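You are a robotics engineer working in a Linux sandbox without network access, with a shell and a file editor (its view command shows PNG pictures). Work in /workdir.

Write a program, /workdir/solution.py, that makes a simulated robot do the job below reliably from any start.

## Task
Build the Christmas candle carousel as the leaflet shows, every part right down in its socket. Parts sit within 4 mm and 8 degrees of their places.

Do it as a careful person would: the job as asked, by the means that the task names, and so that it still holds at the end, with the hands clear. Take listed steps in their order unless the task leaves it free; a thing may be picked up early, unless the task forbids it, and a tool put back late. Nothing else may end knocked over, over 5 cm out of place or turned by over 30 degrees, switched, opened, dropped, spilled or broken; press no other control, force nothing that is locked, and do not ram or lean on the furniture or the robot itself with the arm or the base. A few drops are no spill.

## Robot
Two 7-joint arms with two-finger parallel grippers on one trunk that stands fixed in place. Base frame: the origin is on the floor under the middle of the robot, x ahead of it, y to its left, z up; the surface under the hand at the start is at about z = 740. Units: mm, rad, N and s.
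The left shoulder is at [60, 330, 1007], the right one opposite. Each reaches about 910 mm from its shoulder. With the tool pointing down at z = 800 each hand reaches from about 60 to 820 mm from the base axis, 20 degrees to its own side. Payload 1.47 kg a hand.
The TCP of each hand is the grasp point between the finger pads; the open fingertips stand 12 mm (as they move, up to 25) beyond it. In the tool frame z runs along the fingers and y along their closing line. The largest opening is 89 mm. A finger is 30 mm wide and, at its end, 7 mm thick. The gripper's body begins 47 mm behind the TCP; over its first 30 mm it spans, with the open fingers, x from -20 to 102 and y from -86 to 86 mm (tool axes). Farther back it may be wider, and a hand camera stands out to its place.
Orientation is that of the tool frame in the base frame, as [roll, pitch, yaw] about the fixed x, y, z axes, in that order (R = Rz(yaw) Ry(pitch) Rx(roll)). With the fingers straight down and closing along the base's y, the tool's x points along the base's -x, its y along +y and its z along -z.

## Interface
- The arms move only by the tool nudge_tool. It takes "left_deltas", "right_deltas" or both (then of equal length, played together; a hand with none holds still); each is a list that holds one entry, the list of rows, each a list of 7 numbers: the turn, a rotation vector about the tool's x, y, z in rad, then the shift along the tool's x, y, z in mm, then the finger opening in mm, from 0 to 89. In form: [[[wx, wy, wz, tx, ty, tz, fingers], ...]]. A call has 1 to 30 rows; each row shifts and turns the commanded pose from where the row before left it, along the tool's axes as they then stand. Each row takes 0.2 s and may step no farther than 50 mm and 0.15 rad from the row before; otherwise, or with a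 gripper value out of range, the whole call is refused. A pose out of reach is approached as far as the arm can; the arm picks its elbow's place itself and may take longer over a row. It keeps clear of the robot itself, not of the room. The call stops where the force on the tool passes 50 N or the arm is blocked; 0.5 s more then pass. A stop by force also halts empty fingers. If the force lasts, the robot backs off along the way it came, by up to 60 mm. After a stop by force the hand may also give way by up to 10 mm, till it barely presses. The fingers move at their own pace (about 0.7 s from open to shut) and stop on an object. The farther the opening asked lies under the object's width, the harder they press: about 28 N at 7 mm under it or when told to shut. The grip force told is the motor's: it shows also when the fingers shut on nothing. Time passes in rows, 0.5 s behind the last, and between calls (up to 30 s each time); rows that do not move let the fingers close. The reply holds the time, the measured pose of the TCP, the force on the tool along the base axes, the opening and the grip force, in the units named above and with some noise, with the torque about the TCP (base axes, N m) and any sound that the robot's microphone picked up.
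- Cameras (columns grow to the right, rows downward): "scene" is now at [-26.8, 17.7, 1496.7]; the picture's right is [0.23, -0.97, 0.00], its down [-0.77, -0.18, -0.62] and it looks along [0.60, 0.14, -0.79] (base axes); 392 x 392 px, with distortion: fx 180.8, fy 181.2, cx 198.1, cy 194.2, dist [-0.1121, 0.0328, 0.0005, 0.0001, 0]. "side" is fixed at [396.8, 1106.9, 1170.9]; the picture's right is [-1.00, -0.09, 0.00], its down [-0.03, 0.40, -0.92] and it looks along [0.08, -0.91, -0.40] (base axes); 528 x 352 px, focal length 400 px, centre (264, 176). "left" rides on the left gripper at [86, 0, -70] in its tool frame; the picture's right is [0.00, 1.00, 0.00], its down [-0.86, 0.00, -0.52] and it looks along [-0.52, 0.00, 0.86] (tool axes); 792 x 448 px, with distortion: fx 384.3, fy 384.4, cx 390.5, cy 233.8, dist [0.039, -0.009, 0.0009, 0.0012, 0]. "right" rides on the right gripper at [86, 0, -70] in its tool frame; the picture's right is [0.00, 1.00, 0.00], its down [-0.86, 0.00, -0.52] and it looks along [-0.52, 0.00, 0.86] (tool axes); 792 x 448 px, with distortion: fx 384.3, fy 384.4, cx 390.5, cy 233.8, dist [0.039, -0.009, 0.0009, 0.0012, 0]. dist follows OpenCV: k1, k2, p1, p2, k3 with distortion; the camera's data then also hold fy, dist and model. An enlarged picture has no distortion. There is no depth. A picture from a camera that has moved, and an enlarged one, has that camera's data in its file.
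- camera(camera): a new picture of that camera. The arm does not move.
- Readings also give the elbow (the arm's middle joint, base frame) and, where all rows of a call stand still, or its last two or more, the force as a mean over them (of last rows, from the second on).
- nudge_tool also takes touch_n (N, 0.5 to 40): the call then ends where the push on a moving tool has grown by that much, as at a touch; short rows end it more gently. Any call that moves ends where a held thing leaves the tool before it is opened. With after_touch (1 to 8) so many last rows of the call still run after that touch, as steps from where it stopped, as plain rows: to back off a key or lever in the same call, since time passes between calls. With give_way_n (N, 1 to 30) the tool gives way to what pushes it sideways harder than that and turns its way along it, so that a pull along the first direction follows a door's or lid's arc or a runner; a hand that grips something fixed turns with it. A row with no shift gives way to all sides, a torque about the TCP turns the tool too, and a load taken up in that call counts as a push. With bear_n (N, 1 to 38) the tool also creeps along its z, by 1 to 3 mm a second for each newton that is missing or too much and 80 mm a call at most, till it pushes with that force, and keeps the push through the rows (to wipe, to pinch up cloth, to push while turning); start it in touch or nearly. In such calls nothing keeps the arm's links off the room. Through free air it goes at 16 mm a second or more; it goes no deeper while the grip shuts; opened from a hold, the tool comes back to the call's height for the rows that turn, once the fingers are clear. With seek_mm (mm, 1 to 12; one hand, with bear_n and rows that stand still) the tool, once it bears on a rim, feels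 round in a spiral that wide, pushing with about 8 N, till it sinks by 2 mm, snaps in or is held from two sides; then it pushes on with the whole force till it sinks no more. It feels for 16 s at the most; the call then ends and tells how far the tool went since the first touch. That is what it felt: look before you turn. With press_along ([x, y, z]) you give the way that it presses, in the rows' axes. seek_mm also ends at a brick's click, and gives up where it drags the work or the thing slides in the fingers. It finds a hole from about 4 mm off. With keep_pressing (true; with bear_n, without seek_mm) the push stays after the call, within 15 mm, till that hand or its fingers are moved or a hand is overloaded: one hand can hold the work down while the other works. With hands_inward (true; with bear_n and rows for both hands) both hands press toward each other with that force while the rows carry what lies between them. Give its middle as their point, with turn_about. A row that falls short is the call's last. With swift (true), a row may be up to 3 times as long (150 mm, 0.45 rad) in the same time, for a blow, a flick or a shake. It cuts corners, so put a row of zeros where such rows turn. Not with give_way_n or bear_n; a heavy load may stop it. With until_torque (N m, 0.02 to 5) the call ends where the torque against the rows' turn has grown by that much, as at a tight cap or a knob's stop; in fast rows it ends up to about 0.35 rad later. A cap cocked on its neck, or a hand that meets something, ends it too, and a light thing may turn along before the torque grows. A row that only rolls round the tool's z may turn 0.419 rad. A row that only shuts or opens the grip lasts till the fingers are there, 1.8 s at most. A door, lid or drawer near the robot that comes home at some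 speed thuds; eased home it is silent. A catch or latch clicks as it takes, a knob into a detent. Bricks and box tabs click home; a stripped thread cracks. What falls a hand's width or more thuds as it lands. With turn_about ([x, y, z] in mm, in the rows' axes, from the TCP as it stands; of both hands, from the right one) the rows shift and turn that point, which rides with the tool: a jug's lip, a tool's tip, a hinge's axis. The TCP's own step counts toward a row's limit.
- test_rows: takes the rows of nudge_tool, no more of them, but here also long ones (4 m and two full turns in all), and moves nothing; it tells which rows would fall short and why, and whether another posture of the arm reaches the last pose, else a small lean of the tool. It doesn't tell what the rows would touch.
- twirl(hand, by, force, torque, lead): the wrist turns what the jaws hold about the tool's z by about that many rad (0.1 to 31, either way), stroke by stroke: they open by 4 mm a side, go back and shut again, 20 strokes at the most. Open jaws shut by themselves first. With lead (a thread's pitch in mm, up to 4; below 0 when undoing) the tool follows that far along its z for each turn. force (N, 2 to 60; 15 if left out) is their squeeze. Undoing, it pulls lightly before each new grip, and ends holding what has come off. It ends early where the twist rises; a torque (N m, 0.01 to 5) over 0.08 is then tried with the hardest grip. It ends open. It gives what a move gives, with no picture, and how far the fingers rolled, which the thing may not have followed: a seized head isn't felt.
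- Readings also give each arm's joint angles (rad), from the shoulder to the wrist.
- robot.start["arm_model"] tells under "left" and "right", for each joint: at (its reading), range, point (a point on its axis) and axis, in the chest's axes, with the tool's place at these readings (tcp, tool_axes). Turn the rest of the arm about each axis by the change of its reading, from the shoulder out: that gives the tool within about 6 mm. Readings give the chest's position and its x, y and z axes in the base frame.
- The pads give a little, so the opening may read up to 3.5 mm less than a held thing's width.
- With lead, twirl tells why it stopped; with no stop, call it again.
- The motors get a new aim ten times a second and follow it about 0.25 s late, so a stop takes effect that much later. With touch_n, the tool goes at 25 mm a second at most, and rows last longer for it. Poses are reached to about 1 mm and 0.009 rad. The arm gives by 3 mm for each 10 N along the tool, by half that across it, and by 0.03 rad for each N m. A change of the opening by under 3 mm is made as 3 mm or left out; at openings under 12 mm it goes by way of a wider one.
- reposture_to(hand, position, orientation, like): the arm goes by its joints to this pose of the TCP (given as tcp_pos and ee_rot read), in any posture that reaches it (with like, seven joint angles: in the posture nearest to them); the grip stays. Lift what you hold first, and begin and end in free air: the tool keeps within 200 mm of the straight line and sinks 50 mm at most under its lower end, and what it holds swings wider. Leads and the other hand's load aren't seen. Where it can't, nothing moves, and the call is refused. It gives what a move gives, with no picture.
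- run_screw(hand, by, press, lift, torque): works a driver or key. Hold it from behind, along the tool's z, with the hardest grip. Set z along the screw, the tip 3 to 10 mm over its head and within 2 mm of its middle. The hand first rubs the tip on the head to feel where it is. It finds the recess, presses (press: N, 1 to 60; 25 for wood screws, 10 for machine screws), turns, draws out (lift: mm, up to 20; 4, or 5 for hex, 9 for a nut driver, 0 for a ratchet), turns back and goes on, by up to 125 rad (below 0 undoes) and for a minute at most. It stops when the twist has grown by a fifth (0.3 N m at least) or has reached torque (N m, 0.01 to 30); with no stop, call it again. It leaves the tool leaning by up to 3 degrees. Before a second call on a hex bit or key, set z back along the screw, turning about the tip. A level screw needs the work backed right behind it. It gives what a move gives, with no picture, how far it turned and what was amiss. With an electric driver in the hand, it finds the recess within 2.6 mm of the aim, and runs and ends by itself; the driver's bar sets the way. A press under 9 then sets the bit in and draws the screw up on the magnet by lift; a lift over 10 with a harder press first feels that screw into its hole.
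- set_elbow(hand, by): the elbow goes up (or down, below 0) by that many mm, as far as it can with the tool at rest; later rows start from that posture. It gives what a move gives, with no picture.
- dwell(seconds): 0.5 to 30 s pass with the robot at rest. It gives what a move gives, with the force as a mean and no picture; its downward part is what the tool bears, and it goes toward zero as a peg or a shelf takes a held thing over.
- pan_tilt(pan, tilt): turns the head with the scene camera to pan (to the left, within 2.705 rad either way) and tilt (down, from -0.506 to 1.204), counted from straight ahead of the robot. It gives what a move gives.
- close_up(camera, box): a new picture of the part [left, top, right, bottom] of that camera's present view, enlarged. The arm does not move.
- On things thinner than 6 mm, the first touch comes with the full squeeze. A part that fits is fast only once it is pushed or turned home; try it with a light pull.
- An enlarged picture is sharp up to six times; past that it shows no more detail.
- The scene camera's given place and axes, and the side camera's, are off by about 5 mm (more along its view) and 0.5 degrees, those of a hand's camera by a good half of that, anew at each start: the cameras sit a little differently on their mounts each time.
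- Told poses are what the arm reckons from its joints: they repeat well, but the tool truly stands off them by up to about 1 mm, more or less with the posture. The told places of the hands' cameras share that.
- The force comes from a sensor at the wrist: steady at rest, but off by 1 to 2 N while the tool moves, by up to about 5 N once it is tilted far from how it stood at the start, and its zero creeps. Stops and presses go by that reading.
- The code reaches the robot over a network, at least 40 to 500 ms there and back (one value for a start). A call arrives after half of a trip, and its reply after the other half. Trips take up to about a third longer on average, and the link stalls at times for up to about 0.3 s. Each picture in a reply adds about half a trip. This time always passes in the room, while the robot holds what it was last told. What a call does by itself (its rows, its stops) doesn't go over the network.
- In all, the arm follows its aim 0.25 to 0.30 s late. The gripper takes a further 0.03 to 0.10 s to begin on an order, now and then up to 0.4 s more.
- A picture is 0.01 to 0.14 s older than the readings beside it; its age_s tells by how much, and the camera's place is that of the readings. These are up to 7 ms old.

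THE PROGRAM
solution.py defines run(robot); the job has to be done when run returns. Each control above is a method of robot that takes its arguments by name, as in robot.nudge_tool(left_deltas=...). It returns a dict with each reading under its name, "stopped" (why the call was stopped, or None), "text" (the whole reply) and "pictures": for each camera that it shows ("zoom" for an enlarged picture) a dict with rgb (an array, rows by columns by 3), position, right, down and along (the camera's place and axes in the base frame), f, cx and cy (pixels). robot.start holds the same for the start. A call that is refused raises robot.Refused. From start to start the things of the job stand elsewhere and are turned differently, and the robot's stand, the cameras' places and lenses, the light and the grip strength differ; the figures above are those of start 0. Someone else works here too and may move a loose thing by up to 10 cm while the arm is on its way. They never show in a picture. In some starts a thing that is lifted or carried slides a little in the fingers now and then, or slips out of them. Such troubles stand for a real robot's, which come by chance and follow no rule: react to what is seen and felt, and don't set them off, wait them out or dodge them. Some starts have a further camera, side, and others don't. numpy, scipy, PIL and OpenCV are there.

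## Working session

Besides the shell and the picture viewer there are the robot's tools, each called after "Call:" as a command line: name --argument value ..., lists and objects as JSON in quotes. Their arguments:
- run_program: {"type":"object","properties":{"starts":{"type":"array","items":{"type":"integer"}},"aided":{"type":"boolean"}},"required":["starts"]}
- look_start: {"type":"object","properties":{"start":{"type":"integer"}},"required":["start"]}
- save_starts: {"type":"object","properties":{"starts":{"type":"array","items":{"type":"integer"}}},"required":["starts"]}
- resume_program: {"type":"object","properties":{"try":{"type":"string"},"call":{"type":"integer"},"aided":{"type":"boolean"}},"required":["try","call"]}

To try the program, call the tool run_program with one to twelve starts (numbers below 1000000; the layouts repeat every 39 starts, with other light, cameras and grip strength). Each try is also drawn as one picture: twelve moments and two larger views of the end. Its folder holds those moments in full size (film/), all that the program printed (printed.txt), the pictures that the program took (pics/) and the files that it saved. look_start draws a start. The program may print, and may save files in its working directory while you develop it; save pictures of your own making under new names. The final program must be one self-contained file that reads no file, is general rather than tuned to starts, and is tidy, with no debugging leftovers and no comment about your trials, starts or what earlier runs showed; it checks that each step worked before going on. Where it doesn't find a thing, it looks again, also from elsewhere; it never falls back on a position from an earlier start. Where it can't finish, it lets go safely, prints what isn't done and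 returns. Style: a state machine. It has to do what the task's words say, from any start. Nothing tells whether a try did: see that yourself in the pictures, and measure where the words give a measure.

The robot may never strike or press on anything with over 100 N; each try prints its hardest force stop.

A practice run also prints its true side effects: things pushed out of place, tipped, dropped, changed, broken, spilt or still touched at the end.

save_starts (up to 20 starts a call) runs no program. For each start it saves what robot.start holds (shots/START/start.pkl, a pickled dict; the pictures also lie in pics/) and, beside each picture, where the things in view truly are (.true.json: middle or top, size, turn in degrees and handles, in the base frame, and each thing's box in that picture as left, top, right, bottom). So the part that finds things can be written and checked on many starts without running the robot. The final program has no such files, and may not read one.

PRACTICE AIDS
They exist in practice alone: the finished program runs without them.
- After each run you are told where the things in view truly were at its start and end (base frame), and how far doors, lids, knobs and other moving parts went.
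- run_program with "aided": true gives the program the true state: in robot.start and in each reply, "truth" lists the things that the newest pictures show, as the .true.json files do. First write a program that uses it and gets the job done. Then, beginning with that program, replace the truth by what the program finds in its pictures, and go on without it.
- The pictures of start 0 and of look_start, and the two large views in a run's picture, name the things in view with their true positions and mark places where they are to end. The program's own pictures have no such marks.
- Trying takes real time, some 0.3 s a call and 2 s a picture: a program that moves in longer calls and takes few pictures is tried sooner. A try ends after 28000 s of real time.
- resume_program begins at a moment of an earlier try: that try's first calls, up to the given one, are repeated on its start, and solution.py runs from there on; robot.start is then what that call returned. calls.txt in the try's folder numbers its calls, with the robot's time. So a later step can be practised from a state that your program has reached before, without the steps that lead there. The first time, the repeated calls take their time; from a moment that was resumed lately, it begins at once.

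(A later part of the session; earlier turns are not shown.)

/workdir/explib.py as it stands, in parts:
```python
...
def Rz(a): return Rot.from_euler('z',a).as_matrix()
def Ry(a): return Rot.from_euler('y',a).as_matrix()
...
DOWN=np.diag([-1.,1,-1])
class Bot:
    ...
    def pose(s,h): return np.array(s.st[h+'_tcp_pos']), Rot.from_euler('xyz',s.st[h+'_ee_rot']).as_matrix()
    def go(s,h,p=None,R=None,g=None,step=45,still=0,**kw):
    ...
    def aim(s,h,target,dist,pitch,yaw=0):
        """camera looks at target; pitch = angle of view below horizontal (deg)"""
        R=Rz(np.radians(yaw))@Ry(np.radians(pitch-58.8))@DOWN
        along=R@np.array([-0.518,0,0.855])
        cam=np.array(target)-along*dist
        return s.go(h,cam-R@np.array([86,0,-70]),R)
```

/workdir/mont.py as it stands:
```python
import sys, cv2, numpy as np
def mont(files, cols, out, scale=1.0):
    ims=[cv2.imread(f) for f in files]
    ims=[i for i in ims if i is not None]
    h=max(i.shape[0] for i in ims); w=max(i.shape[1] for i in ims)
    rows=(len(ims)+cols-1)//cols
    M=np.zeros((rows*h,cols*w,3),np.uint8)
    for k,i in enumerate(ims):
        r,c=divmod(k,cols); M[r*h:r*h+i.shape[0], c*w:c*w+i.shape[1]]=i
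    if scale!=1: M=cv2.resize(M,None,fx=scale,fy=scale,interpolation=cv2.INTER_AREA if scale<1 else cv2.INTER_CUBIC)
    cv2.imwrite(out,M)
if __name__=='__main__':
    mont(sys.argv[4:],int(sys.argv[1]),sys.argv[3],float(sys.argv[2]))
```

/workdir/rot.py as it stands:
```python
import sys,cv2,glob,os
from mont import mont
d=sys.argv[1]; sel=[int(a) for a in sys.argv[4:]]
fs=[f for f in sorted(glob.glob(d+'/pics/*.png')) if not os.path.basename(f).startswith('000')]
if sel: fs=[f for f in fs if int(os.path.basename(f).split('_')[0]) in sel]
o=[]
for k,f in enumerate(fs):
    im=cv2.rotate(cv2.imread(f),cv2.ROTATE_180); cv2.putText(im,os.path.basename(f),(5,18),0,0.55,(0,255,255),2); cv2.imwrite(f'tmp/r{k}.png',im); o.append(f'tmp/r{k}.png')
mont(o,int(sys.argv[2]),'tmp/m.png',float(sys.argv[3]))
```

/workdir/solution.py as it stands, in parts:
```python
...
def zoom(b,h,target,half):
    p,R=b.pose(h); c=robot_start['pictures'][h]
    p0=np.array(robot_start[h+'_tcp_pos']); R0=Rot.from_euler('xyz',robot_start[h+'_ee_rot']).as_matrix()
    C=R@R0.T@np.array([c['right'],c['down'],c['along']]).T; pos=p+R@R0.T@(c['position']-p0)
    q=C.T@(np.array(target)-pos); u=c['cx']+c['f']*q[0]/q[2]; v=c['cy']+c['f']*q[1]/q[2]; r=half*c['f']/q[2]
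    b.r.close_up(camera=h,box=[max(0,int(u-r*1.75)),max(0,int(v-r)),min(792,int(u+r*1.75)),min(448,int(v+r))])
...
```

View /workdir/tmp/m.png

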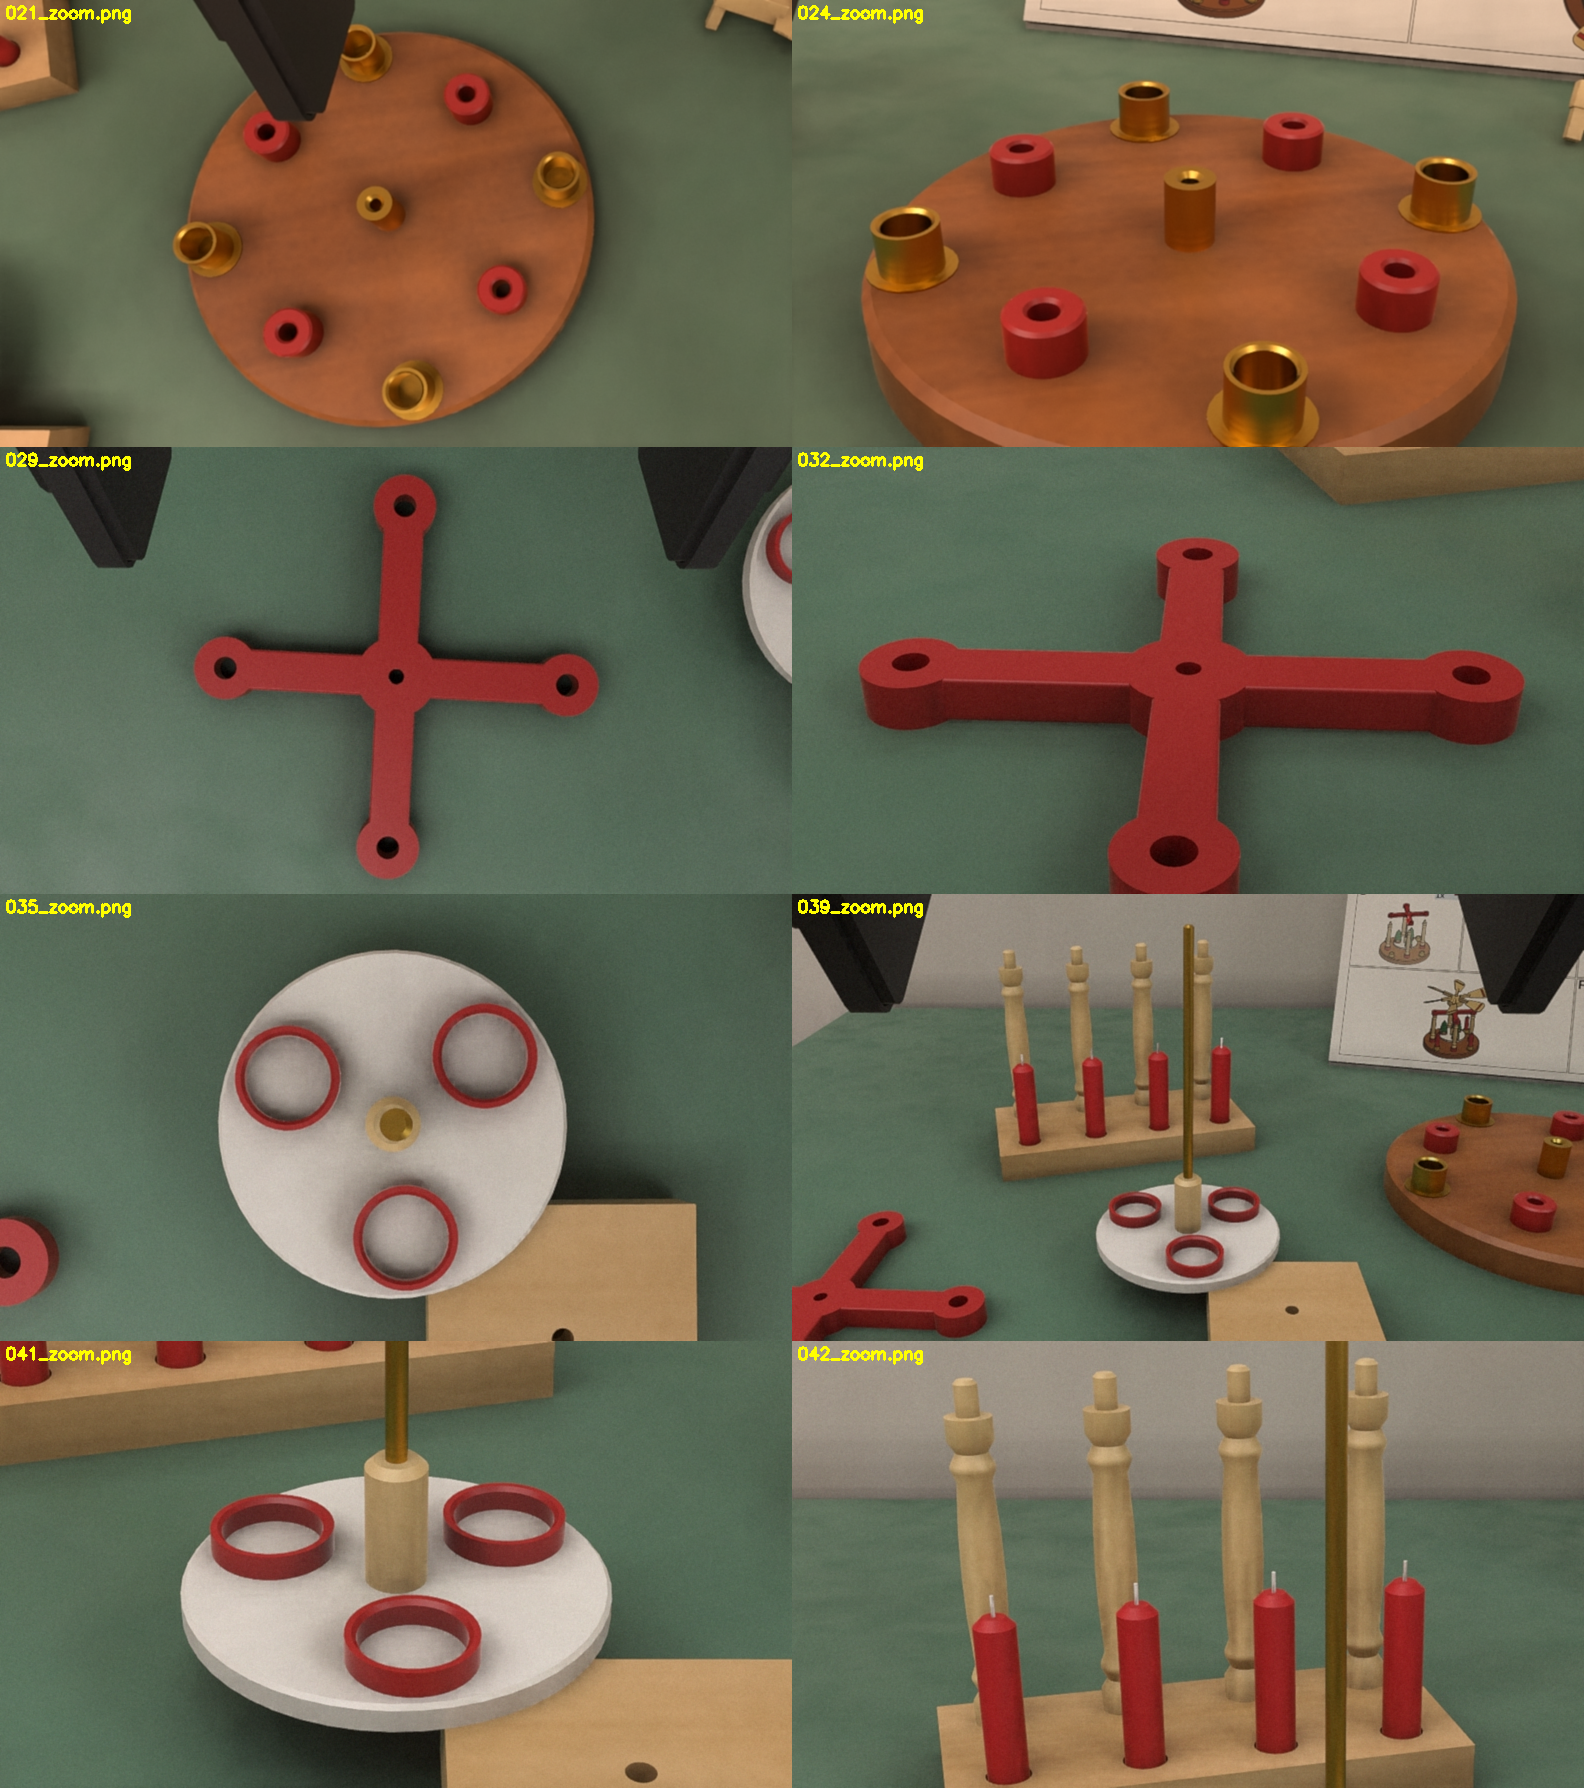

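```bash
cd /workdir; cat > topmap.py <<'EOF'
import pickle,cv2,numpy as np,sys,json,glob
from mont import mont
def proj(c,P):
    q=(P-c['position'])@np.array([c['right'],c['down'],c['along']]).T
    x=q[...,0]/q[...,2]; y=q[...,1]/q[...,2]
    if 'dist' in c:
        k1,k2,p1,p2,k3=c['dist']; r2=np.minimum(x*x+y*y,4); s=1+k1*r2+k2*r2*r2
        x,y=x*s+2*p1*x*y+p2*(r2+2*x*x), y*s+p1*(r2+2*y*y)+2*p2*x*y
    return c['f']*x+c['cx'], c.get('fy',c['f'])*y+c['cy'], q[...,2]
fs=[]
for s in map(int,sys.argv[1:]):
    d=pickle.load(open(f'shots/{s}/start.pkl','rb'))
    X,Y=np.meshgrid(np.arange(1000,200,-3.),np.arange(800,-700,-3.),indexing='ij')
    P=np.stack([X,Y,np.full_like(X,748)],-1)
    M=np.zeros(X.shape+(3,),np.uint8)
    for n in ['scene','side','left','right']:
        if n=='side': continue
        c=d['pictures'][n]; u,v,z=proj(c,P); h,w=c['rgb'].shape[:2]
        im=cv2.remap(c['rgb'],u.astype('f4'),v.astype('f4'),cv2.INTER_LINEAR)
        ok=(u>0)&(v>0)&(u<w-1)&(v<h-1)&(z>0)
        if n in('left','right'): ok&=~((v>295)&(((u>90)&(u<255))|((u>525)&(u<700))))
        M[ok]=im[ok]
    M=M[...,::-1].copy()
    for y in (330,-330):
        for r in (700,850): cv2.circle(M,(int((800-y)/3),int((1000-60)/3)),int(r/3),(0,255,255) if y>0 else (255,255,0),1)
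    cv2.putText(M,str(s),(5,20),0,0.7,(0,0,255),2)
    cv2.imwrite(f'tmp/t{s}.png',M); fs.append(f'tmp/t{s}.png')
mont(fs,4,'tmp/m.png')
EOF
python3 topmap.py $(seq 1 20); python3 - <<'EOF'
import pickle,json,glob,numpy as np
S=set();Z=[]
for s in range(39):
    d=pickle.load(open(f'/workdir/shots/{s}/start.pkl','rb'))
    S.add((tuple(d['arm_model']['left']['point'][0]),tuple(d['arm_model']['right']['point'][0]),round(d['chest position'][2])))
    th=json.load(open(f'/workdir/shots/{s}/pics/000_scene.true.json'))['things']
    Z.append(th[0]['foot_top_z'][0])
    if s<6: print(d['left_tcp_pos'],d['right_tcp_pos'],d['left_ee_rot'],d['left_joint angles'],d['right_joint angles'],d['pictures']['left']['f'],d['pictures']['left']['rgb'].shape)
print(S,set(Z))
sz={}
for s in range(39):
    for t in json.load(open(f'/workdir/shots/{s}/pics/000_scene.true.json'))['things']:
        sz.setdefault(t['name'],set()).add((tuple(t['size']),t['tilt'],tuple(t['foot_top_z'])))
for k,v in sz.items(): print(k,v)
EOF
```

```text
[445.8, 355.7, 1004.1] [451.6, -101.2, 1027.1] [3.141, 0.0, 3.142] [-1.005, -0.457, 0.803, 2.229, 0.34, 1.26, 2.777] [0.531, -0.084, -0.002, 1.962, 0.0, 1.264, -2.613] 384.3 (448, 792, 3)
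[406.4, 221.2, 1029.5] [380.1, -92.9, 1065.7] [-3.139, 0.0, -3.141] [0.653, -0.412, -0.293, 2.244, -0.12, 1.295, -2.726] [0.869, -0.281, -0.199, 2.04, -0.056, 1.375, -2.454] 384.3 (448, 792, 3)
[455.0, 85.2, 1046.9] [485.6, -335.0, 1004.9] [3.142, 0.0, -3.141] [0.503, -0.051, 0.051, 1.869, 0.003, 1.325, -2.588] [1.318, -0.483, -1.131, 2.093, -0.452, 1.299, -2.782] 384.3 (448, 792, 3)
[317.6, 636.4, 1025.2] [440.0, -143.3, 1014.5] [-3.14, -0.002, 3.14] [-1.009, -0.264, 0.122, 2.143, 0.033, 1.262, 2.239] [1.456, -0.304, -0.892, 2.091, -0.248, 1.253, -2.477] 384.3 (448, 792, 3)
[375.0, 271.0, 1085.9] [432.5, -163.4, 1054.8] [-3.141, -0.002, 3.14] [0.578, -0.56, -0.284, 2.189, -0.15, 1.497, -2.796] [1.487, -0.417, -0.881, 2.028, -0.325, 1.4, -2.433] 384.3 (448, 792, 3)
[299.8, 651.1, 1030.7] [383.9, -77.2, 1069.6] [-3.141, 0.0, -3.142] [-0.241, -0.328, -0.599, 2.128, -0.19, 1.292, 2.379] [0.745, -0.232, -0.072, 1.99, -0.017, 1.384, -2.464] 384.3 (448, 792, 3)
{((60.0, 330.0, 0.0), (60.0, -330.0, 0.0), 1007)} {740.0}
carousel base {((200.0, 200.0, 42.0), 0, (740.0, 782.0))}
carousel post {((16.0, 16.0, 134.0), 0, (747.0, 881.0))}
small red candle {((14.0, 14.0, 77.0), 0, (745.0, 822.0))}
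carousel turntable {((96.0, 96.0, 185.0), 27, (709.0, 936.0)), ((96.0, 96.0, 185.0), 27, (714.0, 932.0)), ((96.0, 96.0, 185.0), 0, (740.0, 925.0)), ((96.0, 96.0, 185.0), 0, (745.0, 930.0))}
little fir tree {((27.0, 27.0, 59.0), 0, (740.0, 799.0))}
carousel cross {((123.0, 123.0, 12.0), 0, (740.0, 752.0))}
carousel hub {((56.0, 56.0, 20.0), 0, (740.0, 760.0))}
carousel vane {((104.0, 39.0, 31.0), 2, (745.0, 779.0)), ((104.0, 39.0, 31.0), 31, (714.0, 778.0))}
```

View /workdir/tmp/m.png

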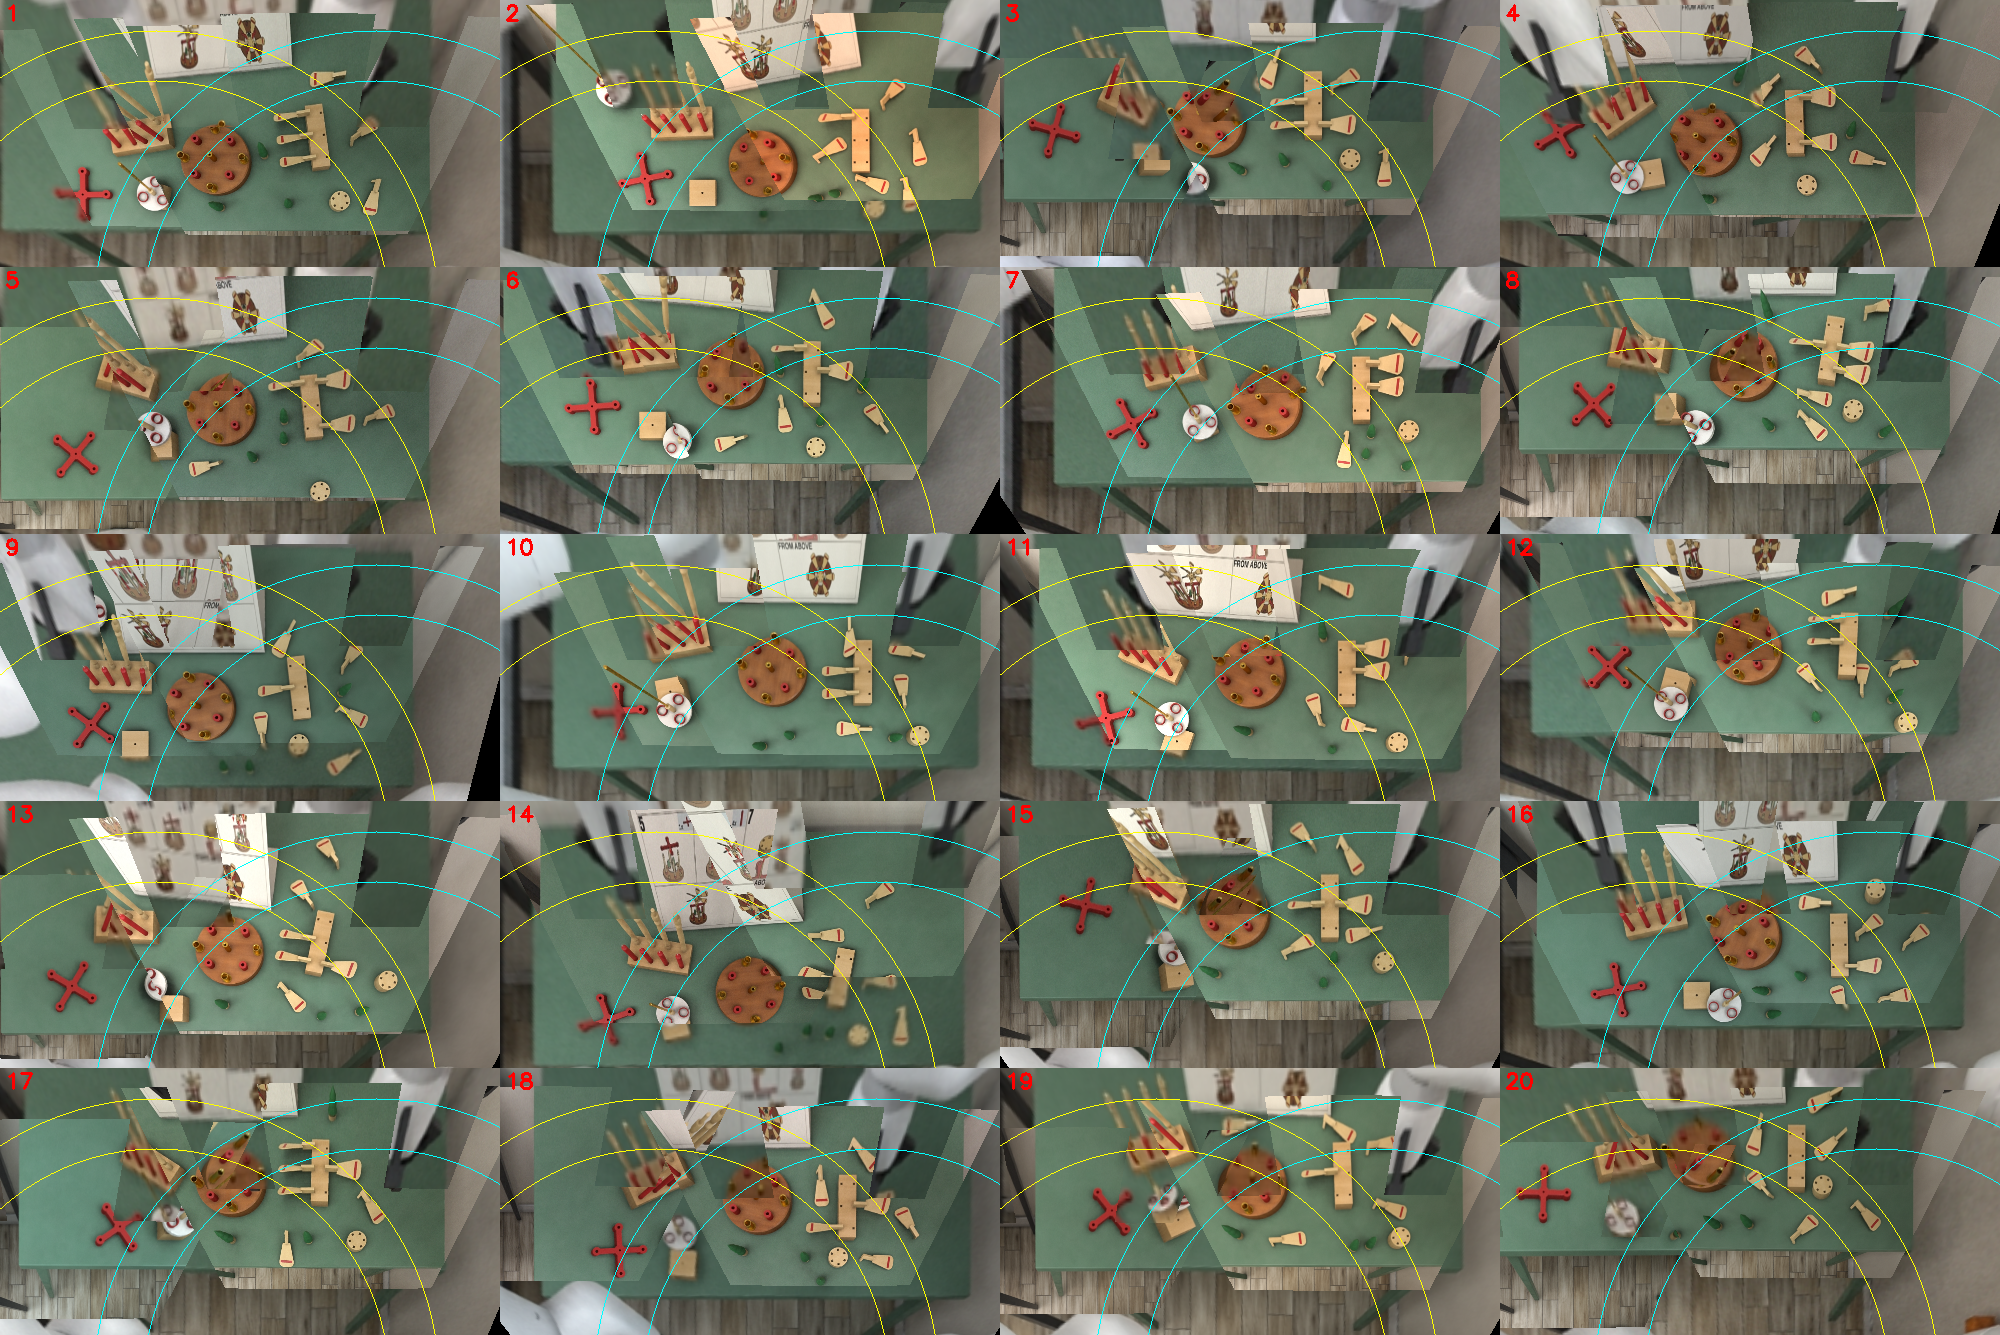

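```bash
cd /workdir
cat explib.py > solution.py; cat >> solution.py <<'EOF'
def run(robot):
    b=Bot(robot); h='left'
    log=[]
    def shot(box=None):
        r=robot.camera(camera=h) if box is None else robot.close_up(camera=h,box=box)
        log.append((dict(b.st),list(r['pictures'].values())[0]))
    b.go('right',[300,-400,1100])
    b.go(h,[450,300,1080],DOWN)
    r=robot.test_rows(left_deltas=[[[0,0,-3.0,0,0,0,89]]]); print(r['text'])
    r=robot.test_rows(left_deltas=[[[0,0,3.0,0,0,0,89]]]); print(r['text'])
    b.go(h,[450,300,1080],Rz(1.5)@DOWN)
    b.go(h,[450,300,1080],Rz(3.0)@DOWN)
    print(b.st['text'])
    for k in range(6):
        b.st=robot.nudge_tool(left_deltas=[[[0,0,0,0.3,0,0,89]]]); print(b.st['left_tcp_pos'],b.st['time_s'])
    for k in range(4):
        b.st=robot.nudge_tool(left_deltas=[[[0,0,0,0,0,0,89]]]); print(b.st['left_tcp_pos'])
    for k in range(6):
        b.st=robot.nudge_tool(left_deltas=[[[0,0,0,-0.3,0,0,89]]]); print(b.st['left_tcp_pos'])
    for k in range(4):
        b.st=robot.nudge_tool(left_deltas=[[[0,0,0,10,0,0,89]]]); print(b.st['left_tcp_pos'],b.st['left_ee_rot'])
        b.st=robot.dwell(seconds=0.5); print('  ',b.st['left_tcp_pos'],b.st['left_ee_rot'])
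    for k in range(4):
        b.st=robot.nudge_tool(left_deltas=[[[0,0,0,-10,0,0,89]]]); print(b.st['left_tcp_pos'],b.st['left_ee_rot'])
    # calibration views of base
    for pitch,yaw,d in [(90,180,230),(60,180,230),(60,120,230),(90,120,230),(60,60,230),(60,120,300),(60,180,300),(60,240,230),(60,290,230),(45,200,230),(110,180,250)]:
        b.aim(h,[559,158,770],d,pitch,yaw); b.st=robot.dwell(seconds=0.5); shot([150,60,640,400])
    b.go(h,[500,0,950],Rz(np.pi)@DOWN)
    b.go(h,[380,200,900],Rz(np.pi)@DOWN)
    for g in (89,60,40,25,14,0):
        b.go(h,g=g,still=4); shot()
    b.go(h,[559,158,860],Rz(np.pi-0.2)@DOWN,g=40)
    b.go(h,[559,158,788],Rz(np.pi-0.2)@DOWN,g=40); shot()
    b.go(h,g=0,still=4); shot()
    b.go(h,[520,100,788],Rz(np.pi-0.2)@DOWN,step=8); shot()
    b.go(h,[520,100,798],Rz(np.pi-0.2)@DOWN,step=4,still=3); shot()
    b.go(h,[520,100,788],Rz(np.pi-0.2)@DOWN,step=4,still=3)
    b.go(h,g=40,still=4); b.go(h,[520,100,900])
    pickle.dump(log,open('log.pkl','wb'))
EOF
```

```text
(no output)
```

Call:
run_program --starts '[0]'

```text
start 0: the program ran to its end; ended at 123 s after 93 calls; force stops 0; side effects: none; picture: runs/006_start0/film.png
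truly, at the start (base frame, mm): carousel base middle [559.0, 158.0, 761.0], turned -78.0 degrees; carousel post middle [654.0, 509.0, 814.0], turned -74.0 degrees; small red candle middle [608.0, 496.0, 783.0], turned -74.0 degrees; carousel post middle [666.0, 464.0, 814.0], turned -74.0 degrees; small red candle middle [620.0, 452.0, 783.0], turned -74.0 degrees; carousel post middle [678.0, 420.0, 814.0], turned -74.0 degrees; small red candle middle [632.0, 407.0, 783.0], turned -74.0 degrees; carousel post middle [691.0, 376.0, 814.0], turned -74.0 degrees; small red candle middle [645.0, 363.0, 783.0], turned -74.0 degrees; carousel turntable middle [481.0, 387.0, 832.0], turned 96.0 degrees; little fir tree middle [354.0, -141.0, 769.0], turned -85.0 degrees; little fir tree middle [401.0, 76.0, 769.0], turned -96.0 degrees; little fir tree middle [377.0, -52.0, 769.0], turned 57.0 degrees; carousel cross middle [445.0, 568.0, 746.0], turned -48.0 degrees; carousel hub middle [429.0, -289.0, 750.0], turned 32.0 degrees; carousel vane middle [417.0, -169.0, 746.0], turned 73.0 degrees
truly, at the end (base frame, mm): carousel base middle [522.0, 99.0, 761.0], turned -79.0 degrees; carousel post middle [654.0, 509.0, 814.0], turned -74.0 degrees; small red candle middle [608.0, 496.0, 783.0], turned -74.0 degrees; carousel post middle [666.0, 464.0, 814.0], turned -74.0 degrees; small red candle middle [620.0, 452.0, 783.0], turned -74.0 degrees; carousel post middle [678.0, 420.0, 814.0], turned -74.0 degrees; small red candle middle [632.0, 407.0, 783.0], turned -74.0 degrees; carousel post middle [691.0, 376.0, 814.0], turned -74.0 degrees; small red candle middle [645.0, 363.0, 783.0], turned -74.0 degrees; carousel turntable middle [481.0, 387.0, 832.0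], turned 96.0 degrees; little fir tree middle [354.0, -141.0, 769.0], turned -85.0 degrees; little fir tree middle [401.0, 76.0, 769.0], turned -96.0 degrees; little fir tree middle [377.0, -52.0, 769.0], turned 57.0 degrees; carousel cross middle [445.0, 568.0, 746.0], turned -48.0 degrees; carousel hub middle [429.0, -289.0, 750.0], turned 32.0 degrees; carousel vane middle [417.0, -169.0, 746.0], turned 73.0 degrees
.6 893.6] rot err 0.008 F [0.2, -0.1, -0.4] gap 88.8 0.0 [-0.925, -0.44, 1.67, 2.82, 0.607, -0.408, 0.262]
left -> [500.   0. 950.] at [ 5.001e+02 -3.000e-01  9.501e+02] rot err 0.005 F [0.1, -0.3, -0.1] gap 88.8 0.0 [-1.559, -0.574, 1.96, 1.7, 0.559, 1.257, 0.272]
left -> [380. 200. 900.] at [380.3 199.9 899.5] rot err 0.009 F [0.2, -0.4, -0.1] gap 88.8 0.0 [-0.609, -0.578, 0.951, 2.559, 0.552, 1.009, -0.056]
left -> [380.3 199.9 899.5] at [380.4 199.9 899.6] rot err 0.005 F [-0.3, -0.2, -0.2] gap 88.8 0.0 [-0.614, -0.574, 0.955, 2.555, 0.546, 1.012, -0.054]
left -> [380.4 199.9 899.6] at [380.4 199.9 899.6] rot err 0.0 F [-0.1, -0.2, 0.0] gap 60.0 0.0 [-0.614, -0.574, 0.955, 2.555, 0.546, 1.012, -0.054]
left -> [380.4 199.9 899.6] at [380.4 199.9 899.6] rot err 0.0 F [-0.1, -0.3, -0.1] gap 40.0 0.1 [-0.614, -0.574, 0.955, 2.555, 0.546, 1.012, -0.054]
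left -> [380.4 199.9 899.6] at [380.4 199.9 899.6] rot err 0.0 F [-0.1, -0.3, -0.1] gap 24.8 0.1 [-0.614, -0.574, 0.955, 2.555, 0.546, 1.012, -0.054]
left -> [380.4 199.9 899.6] at [380.4 199.9 899.6] rot err 0.0 F [-0.1, -0.4, -0.2] gap 14.0 0.1 [-0.614, -0.574, 0.955, 2.555, 0.546, 1.012, -0.054]
left -> [380.4 199.9 899.6] at [380.4 199.9 899.6] rot err 0.0 F [-0.3, -0.3, -0.2] gap 0.0 22.8 [-0.614, -0.574, 0.955, 2.555, 0.546, 1.012, -0.054]
left -> [559. 158. 860.] at [558.8 158.5 859.3] rot err 0.002 F [-0.1, -0.3, -0.3] gap 40.0 0.0 [-0.553, 0.532, 0.997, 1.936, -0.541, 0.97, 0.501]
left -> [559. 158. 788.] at [558.5 157.4 788.5] rot err 0.002 F [-0.4, -0.8, 0.3] gap 40.0 0.0 [-0.476, 0.663, 0.888, 1.965, -0.689, 0.846, 0.593]
left -> [558.5 157.4 788.5] at [558.  158.6 788.3] rot err 0.002 F [0.3, 1.9, -0.2] gap 16.0 28.0 [-0.478, 0.661, 0.887, 1.969, -0.689, 0.846, 0.595]
left -> [520. 100. 788.] at [520.1  99.5 787.8] rot err 0.002 F [-0.1, -0.2, -0.4] gap 16.0 27.4 [-0.37, 0.63, 0.895, 2.019, -0.681, 0.82, 0.726]
left -> [520. 100. 798.] at [520.6  99.9 798. ] rot err 0.002 F [-0.1, -0.3, -4.9] gap 16.0 28.0 [-0.384, 0.611, 0.915, 2.018, -0.656, 0.836, 0.71]
left -> [520. 100. 788.] at [519.8  99.9 788.1] rot err 0.002 F [-0.1, -0.4, -4.8] gap 16.0 28.0 [-0.368, 0.625, 0.894, 2.023, -0.674, 0.817, 0.723]
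left -> [519.8  99.9 788.1] at [519.8  99.9 788.1] rot err 0.009 F [-0.1, -0.2, -0.2] gap 39.6 0.1 [-0.37, 0.627, 0.895, 2.023, -0.675, 0.819, 0.714]
left -> [520. 100. 900.] at [520.5 100.5 900.7] rot err 0.002 F [-0.1, -0.3, -0.1] gap 39.6 0.0 [-0.545, 0.445, 1.127, 1.953, -0.469, 1.035, 0.586]
```

```bash
cd /workdir; grep -v -E "^(right_|left_(ft|force|grasp|finger|elbow)|chest|head)" runs/006_start0/printed.txt | head -52 | cut -c1-210; ls runs/006_start0; cat > lv.py <<'EOF'
import sys,pickle,cv2
from mont import mont
L=pickle.load(open(sys.argv[1],'rb')); o=[]
for k in map(int,sys.argv[4:]):
    im=L[k][1]['rgb'][...,::-1].copy(); cv2.putText(im,str(k),(5,18),0,0.6,(0,255,255),2); cv2.imwrite(f'tmp/r{k}.png',im); o.append(f'tmp/r{k}.png')
mont(o,int(sys.argv[2]),'tmp/m.png',float(sys.argv[3]))
EOF
python3 lv.py runs/006_start0/log.pkl 3 0.7 11 13 15 16 17 18
```

```text
right -> [ 300. -400. 1100.] at [ 300.1 -399.6 1100.4] rot err 0.0 F [-0.1, 0.1, -0.1] gap 88.8 0.0 [0.616, -0.935, -0.48, 2.265, -0.384, 1.742, -2.892]
left -> [ 450.  300. 1080.] at [ 449.3  299.7 1080.1] rot err 0.002 F [0.2, 0.3, -0.3] gap 88.8 0.0 [-0.967, -0.485, 0.813, 2.007, 0.346, 1.487, 2.897]
left hand would fall short: row 1 (row 1: the arm would meet the robot's body; short by 0.0 mm and 1.955 rad; another posture of the arm reaches the last pose)
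every row is in reach
left -> [ 450.  300. 1080.] at [ 450.5  300.5 1080. ] rot err 0.453 F [0.0, 0.0, -0.1] gap 88.8 0.1 [-2.395, -1.721, 0.438, 1.84, 1.36, 2.698, 3.061]
left -> [ 450.  300. 1080.] at [ 450.4  300.4 1080.1] rot err 1.953 F [0.0, -0.1, -0.1] gap 88.8 0.1 [-2.393, -1.719, 0.44, 1.84, 1.36, 2.698, 3.061]
time_s: 9.2
left_tcp_pos: [450.4, 300.4, 1080.1]
left_ee_rot: [-3.136, -0.002, -2.095]
left_joint angles: [-2.393, -1.719, 0.44, 1.84, 1.36, 2.698, 3.061]
left hand out of reach, approached as far as the arm can: row 1 (row 1: the arm would meet the robot's body; short by 0.0 mm and 0.14 rad)
left joints allow a turn about the tool's z of: [6.283, 0.0]
[450.4, 300.4, 1080.1] 10.3
[450.4, 300.4, 1080.1] 11.4
[450.5, 299.4, 1080.1] 12.5
[449.5, 299.2, 1079.9] 13.8
[449.6, 299.2, 1079.9] 14.8
[449.6, 299.2, 1079.9] 16.0
[449.6, 299.2, 1079.9]
[449.6, 299.2, 1079.9]
[449.6, 299.2, 1079.9]
[449.6, 299.2, 1079.9]
[449.6, 299.2, 1079.9]
[449.6, 299.2, 1079.9]
[449.6, 299.2, 1079.9]
[450.7, 299.5, 1080.0]
[450.6, 299.5, 1080.1]
[450.3, 300.4, 1080.1]
[447.0, 293.5, 1079.9] [-3.136, -0.002, -2.095]
   [447.1, 293.6, 1079.9] [-3.136, -0.002, -2.095]
[447.1, 293.6, 1079.9] [-3.136, -0.002, -2.095]
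   [447.1, 293.6, 1079.9] [-3.136, -0.002, -2.095]
[447.1, 293.6, 1079.9] [-3.136, -0.002, -2.095]
   [447.1, 293.6, 1079.9] [-3.136, -0.002, -2.095]
[447.1, 293.6, 1079.9] [-3.136, -0.002, -2.095]
   [447.1, 293.6, 1079.9] [-3.136, -0.002, -2.095]
[451.6, 302.3, 1080.2] [-3.138, -0.002, -2.096]
[456.4, 311.1, 1080.1] [-3.136, -0.004, -2.095]
[462.1, 320.0, 1080.1] [-3.136, -0.002, -2.095]
[466.7, 328.5, 1080.1] [-3.136, -0.002, -2.096]
left -> [521.7 158.  895.5] at [ 466.9  327.6 1079. ] rot err 2.127 F [0.1, -0.2, -0.2] gap 88.8 0.1 [-2.464, -1.707, 0.461, 1.805, 1.415, 2.679, 3.061]
left -> [589.5 158.  897.3] at [ 467.   327.6 1079.1] rot err 2.086 F [0.3, -0.2, -0.1] gap 88.8 0.1 [-2.464, -1.707, 0.463, 1.805, 1.415, 2.679, 3.061]
left -> [574.2 131.6 897.3] at [ 467.   327.5 1079.1] rot err 1.039 F [0.1, -0.1, 0.0] gap 88.8 0.1 [-2.464, -1.707, 0.463, 1.805, 1.415, 2.679, 3.061]
left -> [540.4 190.3 895.5] at [ 467.1  326.6 1078. ] rot err 1.159 F [0.2, -0.1, -0.1] gap 88.8 0.0 [-2.496, -1.724, 0.429, 1.805, 1.442, 2.716, 3.058]
left -> [543.8 131.6 897.3] at [ 467.1  326.7 1078. ] rot err 0.021 F [0.2, -0.2, -0.1] gap 88.8 0.1 [-2.496, -1.724, 0.431, 1.805, 1.442, 2.714, 3.058]
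left -> [591.7 101.3 957.9] at [ 467.1  326.7 1078. ] rot err 1.039 F [-0.1, -0.2, 0.0] gap 88.8 0.0 [-2.496, -1.724, 0.431, 1.805, 1.442, 2.714, 3.058]
left -> [624.5 158.  957.9] at [ 467.1  326.7 1078. ] rot err 2.086 F [0.1, -0.2, -0.2] gap 88.8 0.1 [-2.496, -1.724, 0.431, 1.805, 1.442, 2.714, 3.058]
left -> [574.2 184.4 897.3] at [ 467.1  326.7 1078. ] rot err 3.133 F [-0.1, -0.1, -0.1] gap 88.8 0.0 [-2.496, -1.724, 0.431, 1.805, 1.442, 2.714, 3.058]
left -> [548.6 186.6 897.3] at [549.1 187.1 897.4] rot err 0.008 F [0.1, -0.1, 0.0] gap 88.8 0.0 [-1.847, -1.723, 1.107, 1.857, 1.569, 2.059, 1.393]
left -> [617.6 179.3 885.1] at [617.4 179.1 885.4] rot err 0.009 F [0.1, -0.5, 0.0] gap 88.8 0.0 [-2.218, -1.564, 1.197, 1.314, 1.656, 2.175, -0.037]
left -> [474.2 158.  894. ] at [474.1 157.6 893.6] rot err 0.008 F [0.2, -0.1, -0.4] gap 88.8 0.0 [-0.925, -0.44, 1.67, 2.82, 0.607, -0.408, 0.262]
left -> [500.   0. 950.] at [ 5.001e+02 -3.000e-01  9.501e+02] rot err 0.005 F [0.1, -0.3, -0.1] gap 88.8 0.0 [-1.559, -0.574, 1.96, 1.7, 0.559, 1.257, 0.272]
calls.txt
film
film.png
log.pkl
pics
printed.txt
solution.py
```

View /workdir/tmp/m.png

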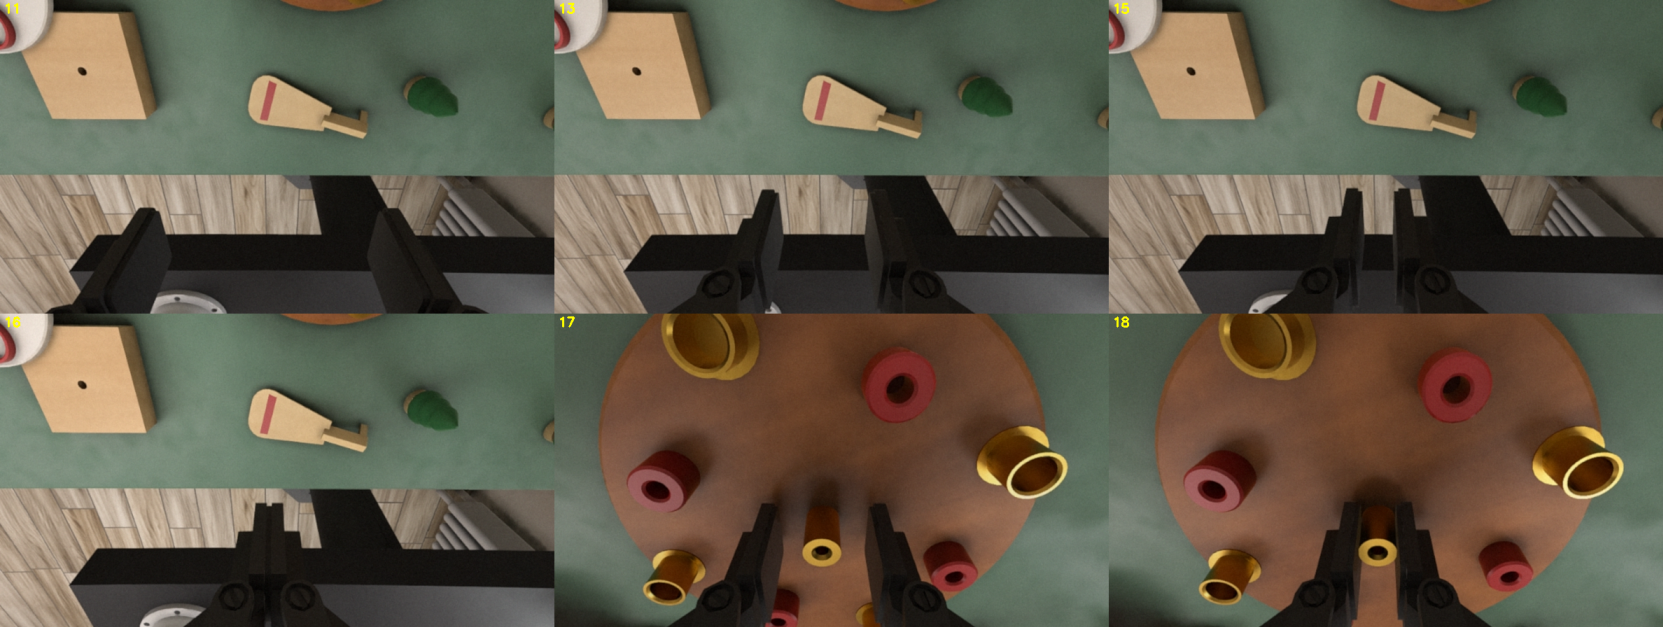

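```bash
cd /workdir
cat explib.py > solution.py; cat >> solution.py <<'EOF'
def run(robot):
    b=Bot(robot); h='left'; log=[]
    P=np.array([600,200,1000.]); R=Rz(np.pi-0.2)@Ry(0.4)@DOWN
    r=robot.reposture_to(hand=h,position=P.tolist(),orientation=Rot.from_matrix(R).as_euler('xyz').tolist(),like=[0.25,0.4,0,1.5,0,0.8,0])
    print(r['text'][:420]); b.st=r
    cmd=P.copy()
    def mv(d,n=1,still=0,**kw):
        nonlocal cmd
        d=np.array(d,float); cmd=cmd+d
        r=robot.nudge_tool(left_deltas=[[[0,0,0,*(R.T@d/n).tolist(),89]]*n+[[0,0,0,0,0,0,89]]*still],**kw)
        b.st=r; p,Rm=b.pose(h); e=p-cmd; w=Rot.from_matrix(Rm@R.T).as_rotvec()
        log.append((cmd.copy(),p,w,r['left_joint angles'])); return e.round(1).tolist(),(w*1000).round().astype(int).tolist()
    print('zero',mv([0,0,0]))
    for ax in range(3):
        print('small',ax,[mv(np.eye(3)[ax]*0.25)[0] for k in range(10)])
        print('back',ax,[mv(-np.eye(3)[ax]*0.25)[0] for k in range(10)])
    rng=np.random.default_rng(0)
    for k in range(6):
        d=rng.normal(size=3)*8; mv(d); print('jump',mv(-d),mv([0,0,0]))
    for k in range(6):
        d=rng.normal(size=3)*8; mv(d); print('slow',mv(-d,15))
    print('down',[mv([0,0,-1.5])[0] for k in range(14)])
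    print('touch',[mv([0,0,-1.5],touch_n=3)[0] for k in range(8)])
    pickle.dump(log,open('log.pkl','wb'))
EOF
```

```text
(no output)
```

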